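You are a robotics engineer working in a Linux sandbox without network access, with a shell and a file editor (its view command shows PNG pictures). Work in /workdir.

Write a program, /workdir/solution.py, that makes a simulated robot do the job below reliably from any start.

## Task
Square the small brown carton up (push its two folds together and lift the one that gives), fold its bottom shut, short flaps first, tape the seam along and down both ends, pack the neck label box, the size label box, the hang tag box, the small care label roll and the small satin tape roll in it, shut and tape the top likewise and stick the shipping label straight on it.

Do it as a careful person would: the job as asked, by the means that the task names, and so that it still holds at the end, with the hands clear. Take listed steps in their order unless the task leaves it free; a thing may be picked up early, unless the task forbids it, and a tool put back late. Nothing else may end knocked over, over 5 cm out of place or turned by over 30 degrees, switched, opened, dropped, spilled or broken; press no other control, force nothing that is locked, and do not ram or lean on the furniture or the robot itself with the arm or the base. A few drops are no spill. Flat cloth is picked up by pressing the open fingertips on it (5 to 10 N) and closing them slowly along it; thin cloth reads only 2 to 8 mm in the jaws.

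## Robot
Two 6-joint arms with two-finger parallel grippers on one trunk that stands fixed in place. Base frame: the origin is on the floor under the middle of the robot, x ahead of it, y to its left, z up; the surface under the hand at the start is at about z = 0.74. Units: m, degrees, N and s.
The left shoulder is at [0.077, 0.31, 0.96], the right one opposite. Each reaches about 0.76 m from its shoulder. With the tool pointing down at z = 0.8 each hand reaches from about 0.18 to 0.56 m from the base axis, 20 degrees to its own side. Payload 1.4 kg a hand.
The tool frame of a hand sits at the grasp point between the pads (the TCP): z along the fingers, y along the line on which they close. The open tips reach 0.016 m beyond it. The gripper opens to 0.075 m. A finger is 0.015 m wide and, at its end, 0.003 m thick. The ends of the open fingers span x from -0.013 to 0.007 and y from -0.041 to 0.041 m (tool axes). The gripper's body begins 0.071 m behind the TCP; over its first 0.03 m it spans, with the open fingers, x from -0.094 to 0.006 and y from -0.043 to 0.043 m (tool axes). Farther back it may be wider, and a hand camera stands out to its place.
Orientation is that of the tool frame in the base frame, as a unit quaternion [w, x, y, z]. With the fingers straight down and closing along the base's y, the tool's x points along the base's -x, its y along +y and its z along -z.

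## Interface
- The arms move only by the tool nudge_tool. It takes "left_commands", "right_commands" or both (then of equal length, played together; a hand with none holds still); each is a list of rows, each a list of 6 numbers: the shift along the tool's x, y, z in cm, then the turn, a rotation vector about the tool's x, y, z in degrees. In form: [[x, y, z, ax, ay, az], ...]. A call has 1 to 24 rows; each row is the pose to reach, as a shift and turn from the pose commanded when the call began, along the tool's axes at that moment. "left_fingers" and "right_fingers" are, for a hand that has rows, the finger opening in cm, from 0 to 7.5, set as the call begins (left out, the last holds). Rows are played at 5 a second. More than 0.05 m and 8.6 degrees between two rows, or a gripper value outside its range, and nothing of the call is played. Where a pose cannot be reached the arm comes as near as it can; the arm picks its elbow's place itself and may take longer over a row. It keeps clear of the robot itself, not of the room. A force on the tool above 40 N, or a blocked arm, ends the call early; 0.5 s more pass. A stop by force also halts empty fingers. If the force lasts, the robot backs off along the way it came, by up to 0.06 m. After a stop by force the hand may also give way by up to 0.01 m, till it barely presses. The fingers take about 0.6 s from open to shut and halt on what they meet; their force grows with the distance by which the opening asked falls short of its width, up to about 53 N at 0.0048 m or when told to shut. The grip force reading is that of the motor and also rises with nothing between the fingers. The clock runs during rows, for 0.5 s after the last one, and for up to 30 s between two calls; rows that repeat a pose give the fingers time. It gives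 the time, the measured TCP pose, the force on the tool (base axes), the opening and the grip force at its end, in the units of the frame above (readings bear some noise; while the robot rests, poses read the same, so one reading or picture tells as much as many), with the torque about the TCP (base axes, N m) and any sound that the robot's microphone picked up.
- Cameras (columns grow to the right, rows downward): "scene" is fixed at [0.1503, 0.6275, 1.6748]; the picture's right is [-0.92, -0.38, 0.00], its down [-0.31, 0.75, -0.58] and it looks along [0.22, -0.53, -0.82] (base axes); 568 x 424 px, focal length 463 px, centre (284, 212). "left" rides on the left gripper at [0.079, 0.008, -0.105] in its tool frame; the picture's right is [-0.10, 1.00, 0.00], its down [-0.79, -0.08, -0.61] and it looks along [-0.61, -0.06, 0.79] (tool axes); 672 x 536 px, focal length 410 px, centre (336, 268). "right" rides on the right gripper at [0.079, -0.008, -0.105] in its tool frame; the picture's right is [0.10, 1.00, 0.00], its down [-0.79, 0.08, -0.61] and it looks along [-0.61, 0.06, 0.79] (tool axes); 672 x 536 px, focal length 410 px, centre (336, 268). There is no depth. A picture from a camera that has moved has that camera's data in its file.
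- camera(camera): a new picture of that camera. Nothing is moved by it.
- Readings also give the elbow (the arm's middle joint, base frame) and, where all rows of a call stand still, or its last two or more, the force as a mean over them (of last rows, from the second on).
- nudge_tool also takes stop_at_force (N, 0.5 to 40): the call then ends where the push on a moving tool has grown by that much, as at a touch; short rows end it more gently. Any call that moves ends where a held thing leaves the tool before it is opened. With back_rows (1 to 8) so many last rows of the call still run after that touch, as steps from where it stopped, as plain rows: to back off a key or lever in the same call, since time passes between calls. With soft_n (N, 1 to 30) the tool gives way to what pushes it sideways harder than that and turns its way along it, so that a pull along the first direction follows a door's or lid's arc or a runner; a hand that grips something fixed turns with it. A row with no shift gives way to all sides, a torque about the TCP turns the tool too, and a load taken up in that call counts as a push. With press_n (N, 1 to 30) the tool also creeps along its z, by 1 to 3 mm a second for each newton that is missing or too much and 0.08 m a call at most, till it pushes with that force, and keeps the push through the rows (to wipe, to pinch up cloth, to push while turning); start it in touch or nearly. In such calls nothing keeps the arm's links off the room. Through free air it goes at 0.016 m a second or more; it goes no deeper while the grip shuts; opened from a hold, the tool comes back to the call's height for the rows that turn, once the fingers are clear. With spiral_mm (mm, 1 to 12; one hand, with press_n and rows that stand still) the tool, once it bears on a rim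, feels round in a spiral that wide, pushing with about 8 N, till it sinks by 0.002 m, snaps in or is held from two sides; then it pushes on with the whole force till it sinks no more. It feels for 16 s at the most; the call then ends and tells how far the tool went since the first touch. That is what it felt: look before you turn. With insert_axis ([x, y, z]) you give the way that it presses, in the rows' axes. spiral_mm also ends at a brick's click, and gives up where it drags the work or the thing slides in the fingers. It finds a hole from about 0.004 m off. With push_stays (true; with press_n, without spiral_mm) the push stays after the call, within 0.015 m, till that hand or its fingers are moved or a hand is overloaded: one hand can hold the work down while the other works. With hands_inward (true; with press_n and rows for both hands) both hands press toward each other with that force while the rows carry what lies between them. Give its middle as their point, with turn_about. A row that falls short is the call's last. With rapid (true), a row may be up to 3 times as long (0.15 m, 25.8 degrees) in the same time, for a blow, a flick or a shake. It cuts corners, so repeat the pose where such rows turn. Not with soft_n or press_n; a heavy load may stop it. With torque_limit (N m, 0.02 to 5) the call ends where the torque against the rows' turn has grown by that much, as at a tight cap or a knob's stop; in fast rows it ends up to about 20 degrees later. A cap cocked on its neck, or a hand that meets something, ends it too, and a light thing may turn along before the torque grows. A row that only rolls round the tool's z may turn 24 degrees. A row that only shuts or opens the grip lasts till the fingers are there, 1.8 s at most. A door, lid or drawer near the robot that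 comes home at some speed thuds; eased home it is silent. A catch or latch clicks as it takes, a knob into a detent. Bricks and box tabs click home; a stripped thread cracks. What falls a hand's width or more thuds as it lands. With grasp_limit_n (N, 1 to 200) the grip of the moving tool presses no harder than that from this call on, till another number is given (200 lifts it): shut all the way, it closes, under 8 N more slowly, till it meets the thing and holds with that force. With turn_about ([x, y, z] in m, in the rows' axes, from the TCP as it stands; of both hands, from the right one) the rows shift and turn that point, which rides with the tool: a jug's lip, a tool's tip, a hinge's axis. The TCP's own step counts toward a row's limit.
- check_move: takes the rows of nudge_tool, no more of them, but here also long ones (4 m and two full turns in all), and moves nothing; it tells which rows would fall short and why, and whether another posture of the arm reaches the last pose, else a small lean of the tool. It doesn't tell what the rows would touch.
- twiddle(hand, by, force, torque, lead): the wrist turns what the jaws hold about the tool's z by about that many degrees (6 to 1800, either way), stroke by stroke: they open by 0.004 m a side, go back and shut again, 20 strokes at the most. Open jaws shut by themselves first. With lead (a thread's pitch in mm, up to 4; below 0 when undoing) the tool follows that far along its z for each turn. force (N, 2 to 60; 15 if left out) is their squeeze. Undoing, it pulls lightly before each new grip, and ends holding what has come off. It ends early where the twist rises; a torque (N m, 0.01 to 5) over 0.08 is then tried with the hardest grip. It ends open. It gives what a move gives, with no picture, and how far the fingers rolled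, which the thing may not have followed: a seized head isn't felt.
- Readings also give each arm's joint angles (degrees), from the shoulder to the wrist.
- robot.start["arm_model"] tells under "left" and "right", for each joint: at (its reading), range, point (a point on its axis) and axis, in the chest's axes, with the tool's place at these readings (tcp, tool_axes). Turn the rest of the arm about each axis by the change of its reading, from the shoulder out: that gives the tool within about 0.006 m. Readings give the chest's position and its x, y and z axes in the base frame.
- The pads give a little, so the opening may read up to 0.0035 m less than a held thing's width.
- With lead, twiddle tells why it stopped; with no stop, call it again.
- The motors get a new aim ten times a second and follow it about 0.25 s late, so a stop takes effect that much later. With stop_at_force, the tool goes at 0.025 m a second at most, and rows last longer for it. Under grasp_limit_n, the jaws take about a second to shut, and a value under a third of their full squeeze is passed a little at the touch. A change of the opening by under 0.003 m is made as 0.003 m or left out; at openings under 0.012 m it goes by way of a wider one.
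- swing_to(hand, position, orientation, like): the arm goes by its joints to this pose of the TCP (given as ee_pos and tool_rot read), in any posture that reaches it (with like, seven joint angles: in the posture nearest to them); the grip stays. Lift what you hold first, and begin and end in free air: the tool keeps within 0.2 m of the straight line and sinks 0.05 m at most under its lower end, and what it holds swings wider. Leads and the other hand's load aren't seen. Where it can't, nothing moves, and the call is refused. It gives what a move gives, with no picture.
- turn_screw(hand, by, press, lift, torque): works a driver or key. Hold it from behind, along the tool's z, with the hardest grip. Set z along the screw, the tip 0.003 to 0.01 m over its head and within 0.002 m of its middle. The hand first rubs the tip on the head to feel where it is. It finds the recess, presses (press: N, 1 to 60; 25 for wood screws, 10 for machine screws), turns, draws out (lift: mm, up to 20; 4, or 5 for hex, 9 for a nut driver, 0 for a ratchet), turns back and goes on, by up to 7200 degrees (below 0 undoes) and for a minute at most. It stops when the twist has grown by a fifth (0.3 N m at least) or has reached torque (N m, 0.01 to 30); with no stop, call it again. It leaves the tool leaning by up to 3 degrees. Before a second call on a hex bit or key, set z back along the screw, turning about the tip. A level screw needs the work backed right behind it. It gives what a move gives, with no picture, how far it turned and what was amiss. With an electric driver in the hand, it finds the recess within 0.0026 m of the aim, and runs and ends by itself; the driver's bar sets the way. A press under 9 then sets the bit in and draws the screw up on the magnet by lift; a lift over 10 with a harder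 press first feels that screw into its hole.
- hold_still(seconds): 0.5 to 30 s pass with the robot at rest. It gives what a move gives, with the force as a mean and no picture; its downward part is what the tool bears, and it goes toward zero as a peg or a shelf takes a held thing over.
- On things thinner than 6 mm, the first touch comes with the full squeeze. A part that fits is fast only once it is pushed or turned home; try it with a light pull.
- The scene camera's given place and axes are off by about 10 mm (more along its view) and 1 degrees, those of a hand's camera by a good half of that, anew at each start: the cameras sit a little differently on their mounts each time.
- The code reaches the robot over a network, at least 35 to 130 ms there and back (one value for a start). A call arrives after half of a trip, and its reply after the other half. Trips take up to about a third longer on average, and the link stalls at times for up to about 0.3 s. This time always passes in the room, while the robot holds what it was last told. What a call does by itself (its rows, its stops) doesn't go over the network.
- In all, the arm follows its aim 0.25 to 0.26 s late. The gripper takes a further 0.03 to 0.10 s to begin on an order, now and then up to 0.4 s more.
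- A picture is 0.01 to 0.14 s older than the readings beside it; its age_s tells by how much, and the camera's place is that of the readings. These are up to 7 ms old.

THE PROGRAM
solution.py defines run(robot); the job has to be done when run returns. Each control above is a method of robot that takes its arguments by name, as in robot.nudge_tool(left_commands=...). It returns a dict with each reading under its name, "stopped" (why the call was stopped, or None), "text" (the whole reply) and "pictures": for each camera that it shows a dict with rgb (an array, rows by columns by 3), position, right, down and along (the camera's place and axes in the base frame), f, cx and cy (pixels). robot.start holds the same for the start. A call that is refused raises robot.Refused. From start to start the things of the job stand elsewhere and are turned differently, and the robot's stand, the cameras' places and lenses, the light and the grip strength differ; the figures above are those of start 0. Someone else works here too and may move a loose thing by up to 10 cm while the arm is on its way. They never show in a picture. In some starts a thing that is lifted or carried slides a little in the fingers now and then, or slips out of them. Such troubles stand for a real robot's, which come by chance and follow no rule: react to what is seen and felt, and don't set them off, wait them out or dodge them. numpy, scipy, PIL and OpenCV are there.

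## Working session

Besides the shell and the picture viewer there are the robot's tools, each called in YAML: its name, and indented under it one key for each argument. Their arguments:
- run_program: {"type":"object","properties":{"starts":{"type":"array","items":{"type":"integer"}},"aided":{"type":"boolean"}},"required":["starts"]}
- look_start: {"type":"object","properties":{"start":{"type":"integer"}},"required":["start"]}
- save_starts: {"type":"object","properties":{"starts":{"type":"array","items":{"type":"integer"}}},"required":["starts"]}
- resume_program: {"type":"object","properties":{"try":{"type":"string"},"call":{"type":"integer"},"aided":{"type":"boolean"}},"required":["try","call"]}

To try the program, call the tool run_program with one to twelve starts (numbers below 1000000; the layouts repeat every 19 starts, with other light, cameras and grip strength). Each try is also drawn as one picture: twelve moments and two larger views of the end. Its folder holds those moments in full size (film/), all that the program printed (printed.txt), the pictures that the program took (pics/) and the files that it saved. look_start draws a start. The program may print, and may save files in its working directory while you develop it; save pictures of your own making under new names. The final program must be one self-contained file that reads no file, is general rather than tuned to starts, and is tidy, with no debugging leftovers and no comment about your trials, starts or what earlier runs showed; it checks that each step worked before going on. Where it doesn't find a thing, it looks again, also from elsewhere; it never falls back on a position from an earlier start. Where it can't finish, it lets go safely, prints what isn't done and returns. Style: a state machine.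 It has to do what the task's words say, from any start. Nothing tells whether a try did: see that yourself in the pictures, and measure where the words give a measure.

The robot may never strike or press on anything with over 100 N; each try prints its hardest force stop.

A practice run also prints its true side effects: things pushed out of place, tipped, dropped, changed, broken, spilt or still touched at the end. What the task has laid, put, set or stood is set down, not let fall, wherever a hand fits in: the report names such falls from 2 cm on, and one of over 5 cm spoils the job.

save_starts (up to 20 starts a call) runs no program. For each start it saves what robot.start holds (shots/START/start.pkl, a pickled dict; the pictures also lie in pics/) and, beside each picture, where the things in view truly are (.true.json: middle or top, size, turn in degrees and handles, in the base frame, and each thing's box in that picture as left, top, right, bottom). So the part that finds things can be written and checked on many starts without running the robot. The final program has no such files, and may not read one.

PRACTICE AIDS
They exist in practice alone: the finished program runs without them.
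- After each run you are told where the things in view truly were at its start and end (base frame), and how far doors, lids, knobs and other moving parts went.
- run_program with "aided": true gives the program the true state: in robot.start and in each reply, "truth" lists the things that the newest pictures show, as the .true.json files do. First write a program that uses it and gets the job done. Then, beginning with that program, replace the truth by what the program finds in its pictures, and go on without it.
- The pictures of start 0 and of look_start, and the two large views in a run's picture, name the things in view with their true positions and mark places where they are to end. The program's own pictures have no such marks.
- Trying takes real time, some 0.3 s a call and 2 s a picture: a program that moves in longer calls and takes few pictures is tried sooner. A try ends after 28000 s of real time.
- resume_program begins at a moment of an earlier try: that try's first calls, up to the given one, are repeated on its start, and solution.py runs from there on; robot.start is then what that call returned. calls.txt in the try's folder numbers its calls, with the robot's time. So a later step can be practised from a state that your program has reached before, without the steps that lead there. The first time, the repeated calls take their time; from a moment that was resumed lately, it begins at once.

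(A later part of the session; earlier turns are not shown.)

View /workdir/tmp/m.png

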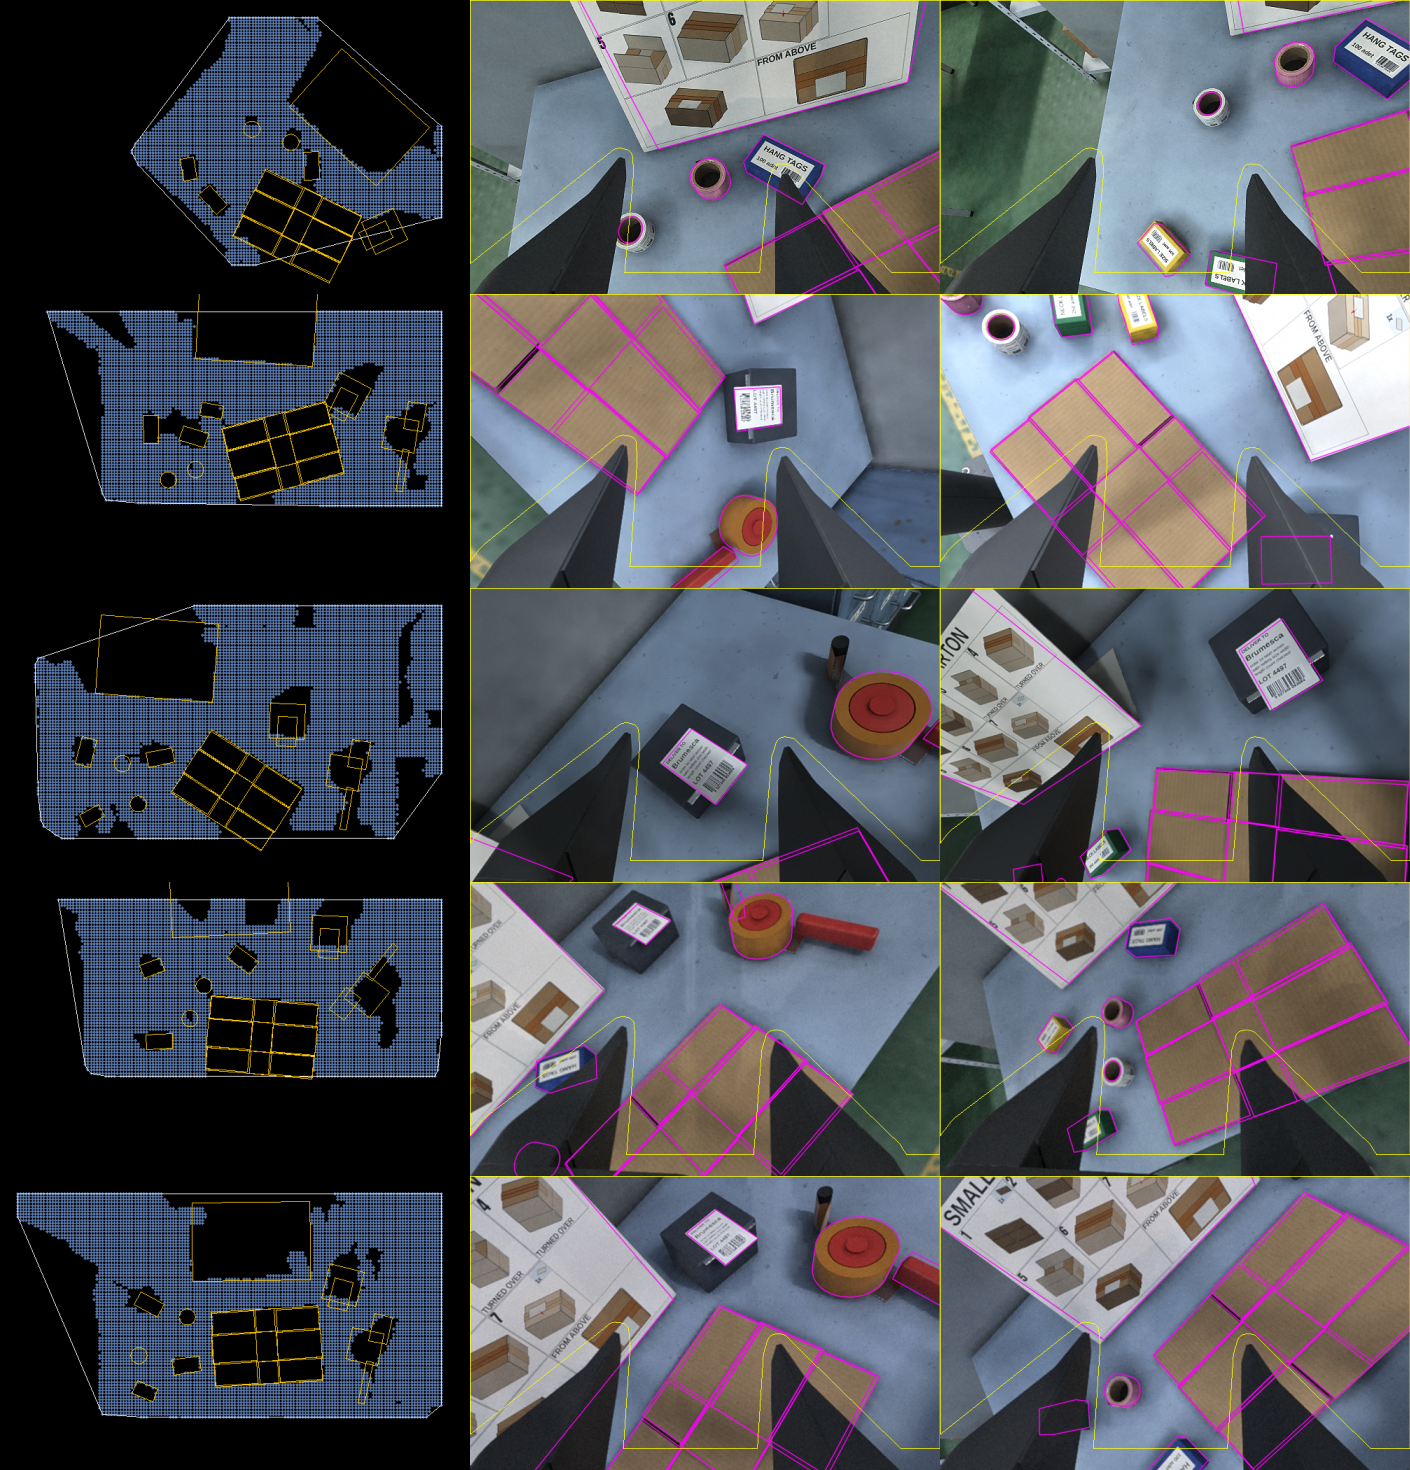

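```bash
cd /workdir; wc -l src/* dev/*.py
```

```text
   153 src/a_geometry.py
   175 src/b_arm.py
   118 src/c_planning.py
   129 src/d_rig.py
   193 src/e_models.py
   149 src/f_vision.py
   228 src/g_fitting.py
    45 src/h_eyes.py
   134 dev/base0.py
     6 dev/build.py
    56 dev/calfit.py
    28 dev/calfit2.py
    20 dev/calfit3.py
     3 dev/crop.py
   166 dev/ctl.py
    32 dev/dry.py
    33 dev/dry2.py
    10 dev/exp046.py
    20 dev/fitfric.py
    72 dev/geo.py
    47 dev/gun.py
    19 dev/label.py
    13 dev/mont.py
    35 dev/offline.py
    13 dev/ov.py
    32 dev/pack.py
   155 dev/plan.py
   258 dev/steps.py
    52 dev/top.py
  2394 total
```

```bash
cd /workdir; cat src/a_geometry.py src/b_arm.py
```

```text
"""Erects, tapes, packs and labels a small carton with two light arms.

The program is a state machine (class Job). Every state looks at the work with a hand camera, acts, and
checks the outcome before it names the next state. Lengths are metres, angles degrees, forces newtons.
All places are in a world frame in which the table top is level at TABLE; both arms are calibrated
into that frame at the start, against the flat carton.
"""
import enum
import functools
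import itertools
import math
from dataclasses import dataclass, field, replace

import cv2
import numpy as np
from scipy.optimize import least_squares, minimize
from scipy.spatial import ConvexHull
from scipy.spatial.transform import Rotation

TABLE = 0.74
EX, EY, EZ = np.eye(3)
ZERO = np.zeros(3)
rad, deg = np.radians, np.degrees


class Setback(Exception):
    """A step could not be done or did not work."""


# ---------------------------------------------------------------------------------------------- geometry

def vec(*values):
    return np.array(values, float)


def unit(v):
    return np.asarray(v, float) / np.linalg.norm(v, axis=-1, keepdims=True)


def sin(angle):
    return np.sin(rad(angle))


def cos(angle):
    return np.cos(rad(angle))


def azimuth(v):
    return deg(math.atan2(v[1], v[0]))


def wrap(angle, period=360):
    return (angle + period / 2) % period - period / 2


def turned(rotvec):
    """Rotation matrices of rotation vectors given in degrees."""
    return Rotation.from_rotvec(rad(rotvec)).as_matrix()


def rot(axis, angle):
    return turned(unit(axis) * angle)


def rot_z(angle):
    c, s = cos(angle), sin(angle)
    return np.array([[c, -s, 0], [s, c, 0], [0, 0, 1]])


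def rotvec(R):
    return deg(Rotation.from_matrix(R).as_rotvec())


def axes(z, x):
    """The rotation whose z axis is z and whose x axis lies toward x."""
    z = unit(z)
    x = unit(x - np.dot(x, z) * z)
    return np.column_stack([x, np.cross(z, x), z])


def pose(R, p):
    T = np.eye(4)
    T[:3, :3], T[:3, 3] = R, p
    return T


def inverse(T):
    return pose(T[:3, :3].T, -T[:3, :3].T @ T[:3, 3])


def apply(T, points):
    return np.asarray(points) @ T[:3, :3].T + T[:3, 3]


def shifted(T, d):
    return pose(T[:3, :3], T[:3, 3] + d)


def raised(T, height):
    return shifted(T, EZ * height)


def apart(A, B):
    """Distance and angle between two poses."""
    return np.linalg.norm(A[:3, 3] - B[:3, 3]), np.linalg.norm(rotvec(A[:3, :3].T @ B[:3, :3]))


def blend(A, B, t):
    return pose(A[:3, :3] @ turned(t * rotvec(A[:3, :3].T @ B[:3, :3])), A[:3, 3] + t * (B[:3, 3] - A[:3, 3]))


def line(A, B, step=0.02, turn=6.5):
    distance, angle = apart(A, B)
    return [blend(A, B, t) for t in steps(0, 1, 1 / max(distance / step, angle / turn, 1))]


def steps(start, end, step):
    """Evenly spaced values after start, up to end, at most one step apart in each component."""
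    count = max(1, math.ceil(np.max(np.abs(np.subtract(end, start)) / step) - 1e-9))
    return list(np.linspace(start, end, count + 1)[1:])


def down(yaw=0.0, pitch=0.0, lean=0.0):
    """A tool that points down; pitch swings its tips ahead along yaw, lean swings them to the left."""
    return rot_z(yaw) @ rot(EY, -pitch) @ rot(EX, lean) @ np.diag([-1.0, 1, -1])


FINGERTIP = vec(0.001, 0, 0.017)


def tip_at(R, point):
    """The tool pose that has the ends of the fingers at a point."""
    return pose(R, point - R @ FINGERTIP)


SIGNS = np.array(list(itertools.product((-1, 1), repeat=3)))


def corners(box):
    """A box is a pose and three half sizes."""
    return apply(box[0], SIGNS * box[1])


def block(low, high, T=np.eye(4)):
    low, high = vec(*low), vec(*high)
    return T @ pose(np.eye(3), (low + high) / 2), (high - low) / 2


def cylinder(x, y, radius, low, high, sides=24):
    angles = np.arange(sides) * 360 / sides
    ring = np.column_stack([x + radius * cos(angles), y + radius * sin(angles)])
    return np.vstack([np.column_stack([ring, np.full(sides, z)]) for z in (low, high)])


# -------------------------------------------------------------------------------------------------- arms

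JOINT_LOW = vec(-148, -88, 2, -88, 2, -118)
JOINT_HIGH = vec(173, 118, 175, 88, 178, 118)
STIFFNESS = vec(80, 80, 80, 10, 10, 10)
SHOULDER_OUT, UPPER_ARM, FOREARM, WRIST_LINK, HAND_LENGTH, HAND_OFFSET = 0.02, 0.264, 0.2522, 0.0726, 0.16774, 0.04397
ELBOW_BEND = 13.77
OPEN = 0.075


@dataclass
class Motion:
    """What one arm does in a call: joint rows, the wrench it exerts in each, and a finger opening."""
    arm: 'Arm'
    rows: list
    push: object = None
    grip: float = None


class Arm:
    """Kinematics, calibration and command state of one arm.

    The joints are soft springs with dry friction, so each command leads its aim by the friction and by
    the deflection that the wanted push and the load will cause.
    """

    def __init__(self, name):
        self.name = name
        self.side = 1 if name == 'left' else -1
        self.root = vec(0.06, 0.3 * self.side, 0.96)
        self.offset, self.base, self.mount, self.calibrated = np.zeros(6), np.eye(4), np.eye(4), False
        self.lens, self.focal = np.eye(4), 1.0
        self.q, self.width = np.zeros(6), OPEN
        self.command, self.aim, self.heading, self.push = np.eye(4), np.zeros(6), np.zeros(6), np.zeros(6)
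        self.load = None
        self.held = None

    def chain(self, Q):
        """Uncalibrated tool axes, tool point, joint points and link directions for many postures."""
        q = np.atleast_2d(Q)
        out = np.stack([cos(q[:, 0]), -self.side * sin(q[:, 0]), 0 * q[:, 0]], 1)
        across = np.stack([-out[:, 1], out[:, 0], out[:, 2]], 1)

        def tilted(angle):
            return out * sin(angle)[:, None] + EZ * cos(angle)[:, None]

        pitch = q[:, 1:4].sum(1)
        shoulder = self.root + SHOULDER_OUT * out
        elbow = shoulder + UPPER_ARM * tilted(q[:, 1])
        knuckle = elbow + FOREARM * tilted(q[:, 1] + q[:, 2] - ELBOW_BEND)
        ahead, below = tilted(pitch), tilted(pitch + 90)
        wrist = knuckle + WRIST_LINK * ahead
        swing, roll = self.side * (q[:, 4:5] - 90), -self.side * q[:, 5:6]
        z = ahead * cos(swing) + across * sin(swing)
        x = below * cos(roll) + np.cross(z, below) * sin(roll)
        R = np.stack([x, np.cross(z, x), z], 2)
        return R, wrist + HAND_LENGTH * z + HAND_OFFSET * x, (shoulder, elbow, knuckle, wrist), (across, below)

    def nominal(self, q):
        R, p = self.chain(q)[:2]
        return pose(R[0], p[0])

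    def tool(self, q):
        return self.base @ self.nominal(q + self.offset)

    @property
    def goal(self):
        return self.tool(self.aim)

    @property
    def actual(self):
        return self.tool(self.q)

    @property
    def lag(self):
        """How far the fingertips are from where they are meant to be."""
        return apply(self.actual, FINGERTIP) - apply(self.goal, FINGERTIP)

    def solve(self, R, p):
        """Joint angles for many tool poses, and the room left to the nearest joint limit."""
        R, p = self.base[:3, :3].T @ R, apply(inverse(self.base), p)
        wrist = p - HAND_LENGTH * R[..., 2] - HAND_OFFSET * R[..., 0] - self.root
        x, z = np.broadcast_to(R[..., 0], wrist.shape), np.broadcast_to(R[..., 2], wrist.shape)
        yaw = np.arctan2(wrist[..., 1], wrist[..., 0])
        c, s = np.cos(yaw), np.sin(yaw)
        swing = np.arcsin(np.clip(z[..., 1] * c - z[..., 0] * s, -1, 1))
        pitch = np.arctan2(z[..., 0] * c + z[..., 1] * s, z[..., 2]) % (2 * math.pi)
        far = np.hypot(wrist[..., 0], wrist[..., 1]) - SHOULDER_OUT - WRIST_LINK * np.sin(pitch)
        high = wrist[..., 2] - WRIST_LINK * np.cos(pitch)
        fold = (far ** 2 + high ** 2 - UPPER_ARM ** 2 - FOREARM ** 2) / (2 * UPPER_ARM * FOREARM)
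        bend = np.arccos(np.clip(fold, -1, 1))
        lift = np.arctan2(far, high) - np.arctan2(FOREARM * np.sin(bend), UPPER_ARM + FOREARM * np.cos(bend))
        below = np.stack([c * np.cos(pitch), s * np.cos(pitch), -np.sin(pitch)], -1)
        roll = np.arctan2((x * np.cross(z, below)).sum(-1), (x * below).sum(-1))
        elbow = bend + rad(ELBOW_BEND)
        q = deg(np.stack([-self.side * yaw, lift, elbow, pitch - lift - elbow, math.pi / 2 + self.side * swing,
                          -self.side * roll], -1)) - self.offset
        return q, np.minimum(np.minimum(q - JOINT_LOW, JOINT_HIGH - q).min(-1), deg(bend) - 8)

    def postures(self, poses):
        T = np.reshape(poses, (-1, 4, 4))
        return self.solve(T[:, :3, :3], T[:, :3, 3])

    def room(self, poses):
        return self.postures(poses)[1].min()

    def joints(self, poses):
        q, room = self.postures(poses)
        if room.min() < -3:
            raise Setback(f'the {self.name} hand cannot reach a pose')
        return q

    def lead(self, q, heading, push):
        """The joint angles to command so that the arm comes to rest at q while it exerts the push."""
        R, p, points, (across, below) = self.chain(q + self.offset)
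        (shoulder, elbow, knuckle, wrist), z = (point[0] for point in points), R[0, :, 2]
        pivots = np.array([self.root, shoulder, elbow, knuckle, wrist, wrist])
        spins = np.array([-self.side * EZ, *[across[0]] * 3, -self.side * below[0], -self.side * z])
        force, moment = push[:3], push[3:]
        if self.load is not None:
            weight = EZ * 9.81 * self.load[0]
            force, moment = force + weight, moment + np.cross(R[0] @ self.load[1], weight)
        torque = (spins * (np.cross(p[0] - pivots, force) + moment)).sum(1)
        masses = vec(1.47, 0.98, 0.47, 0.4, 0.6) * 9.81
        centres = np.array([(shoulder + elbow) / 2, (elbow + knuckle) / 2, (knuckle + wrist) / 2,
                            wrist + 0.03 * z, wrist + 0.09 * z])
        out = np.cross(across[0], EZ)
        on_shoulder = abs(masses @ (centres - shoulder) @ out)
        on_knuckle = abs(masses[2:] @ (centres[2:] - knuckle) @ out)
        friction = vec(0.48, 0.38 + 0.11 * on_shoulder, 1.02, 0.72 + 0.26 * on_knuckle, 0.92, 0.76)
        return np.clip(q + friction * heading + deg(torque / STIFFNESS), JOINT_LOW + 0.2, JOINT_HIGH - 0.2)

    def along(self, poses, push=None, grip=None):
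        """A row for each pose. A single push is reached by the last row; a list gives one for each row."""
        return Motion(self, list(self.joints(poses)), push, grip)

    def to(self, *poses, step=0.015, push=None, grip=None):
        ends = [self.goal, *poses]
        return self.along([T for A, B in zip(ends, ends[1:]) for T in line(A, B, step)], push, grip)

    def stay(self, rows=3, push=None, grip=None):
        return Motion(self, [self.aim] * rows, push, grip)

    def balls(self, Q, width=None):
        """Centres and radii of balls that cover the arm, its hand and what it holds, for many postures."""
        R, p, (shoulder, elbow, knuckle, wrist), (across, below) = self.chain(np.atleast_2d(Q) + self.offset)
        hand = hand_balls(round(self.width if width is None else width, 3))
        if self.held is not None:
            hand = np.vstack([hand, self.held])
        motor = knuckle - 0.06 * below
        links = [(wrist - below * t, 0.032) for t in (0.045, 0.075)]
        links += [(motor + across * t, 0.036) for t in (-0.015, 0.015)]
        links += [(elbow + (motor - elbow) * t, 0.036) for t in np.linspace(0, 0.85, 6)]
        links += [(shoulder + (elbow - shoulder) * t, 0.042) for t in (0.45, 0.65, 0.85)]
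        centres = np.concatenate([np.einsum('nij,kj->nki', R, hand[:, :3]) + p[:, None],
                                  np.stack([centre for centre, _ in links], 1)], 1)
        return apply(self.base, centres), np.r_[hand[:, 3], [radius for _, radius in links]]


TIP_BALLS = 4


@functools.lru_cache(None)
def hand_balls(width):
    """Balls (x, y, z, radius) over the gripper in the tool frame; the fingertips come first."""
    finger = ((1.5, 1.5, 13, 4.5), (0, 2.5, 5, 6), (-1, 3.5, -5, 7), (-13, 3.5, -5, 7), (-3, 6, -20, 9),
              (-24, 6, -20, 9), (-6, 10, -36, 12), (-36, 10, -36, 12), (-8, 14, -53, 14), (-36, 14, -53, 14),
              (-62, 14, -55, 14), (-84, 14, -58, 13))
    balls = [(x, side * (width * 500 + y), z, r) for x, y, z, r in finger for side in (1, -1)]
    balls += [(x, y, -77, 15) for x in (-83, -58, -32, -7) for y in (-32, -11, 11, 32)]
    balls += [(-44, 0, z, 31) for z in (-112, -135, -158, -180)]
    balls += [(x, 0, -125, 11) for x in (0, 20, 40, 60)] + [(83, 0, -122, 21)]
    return np.array(balls) / 1000
```

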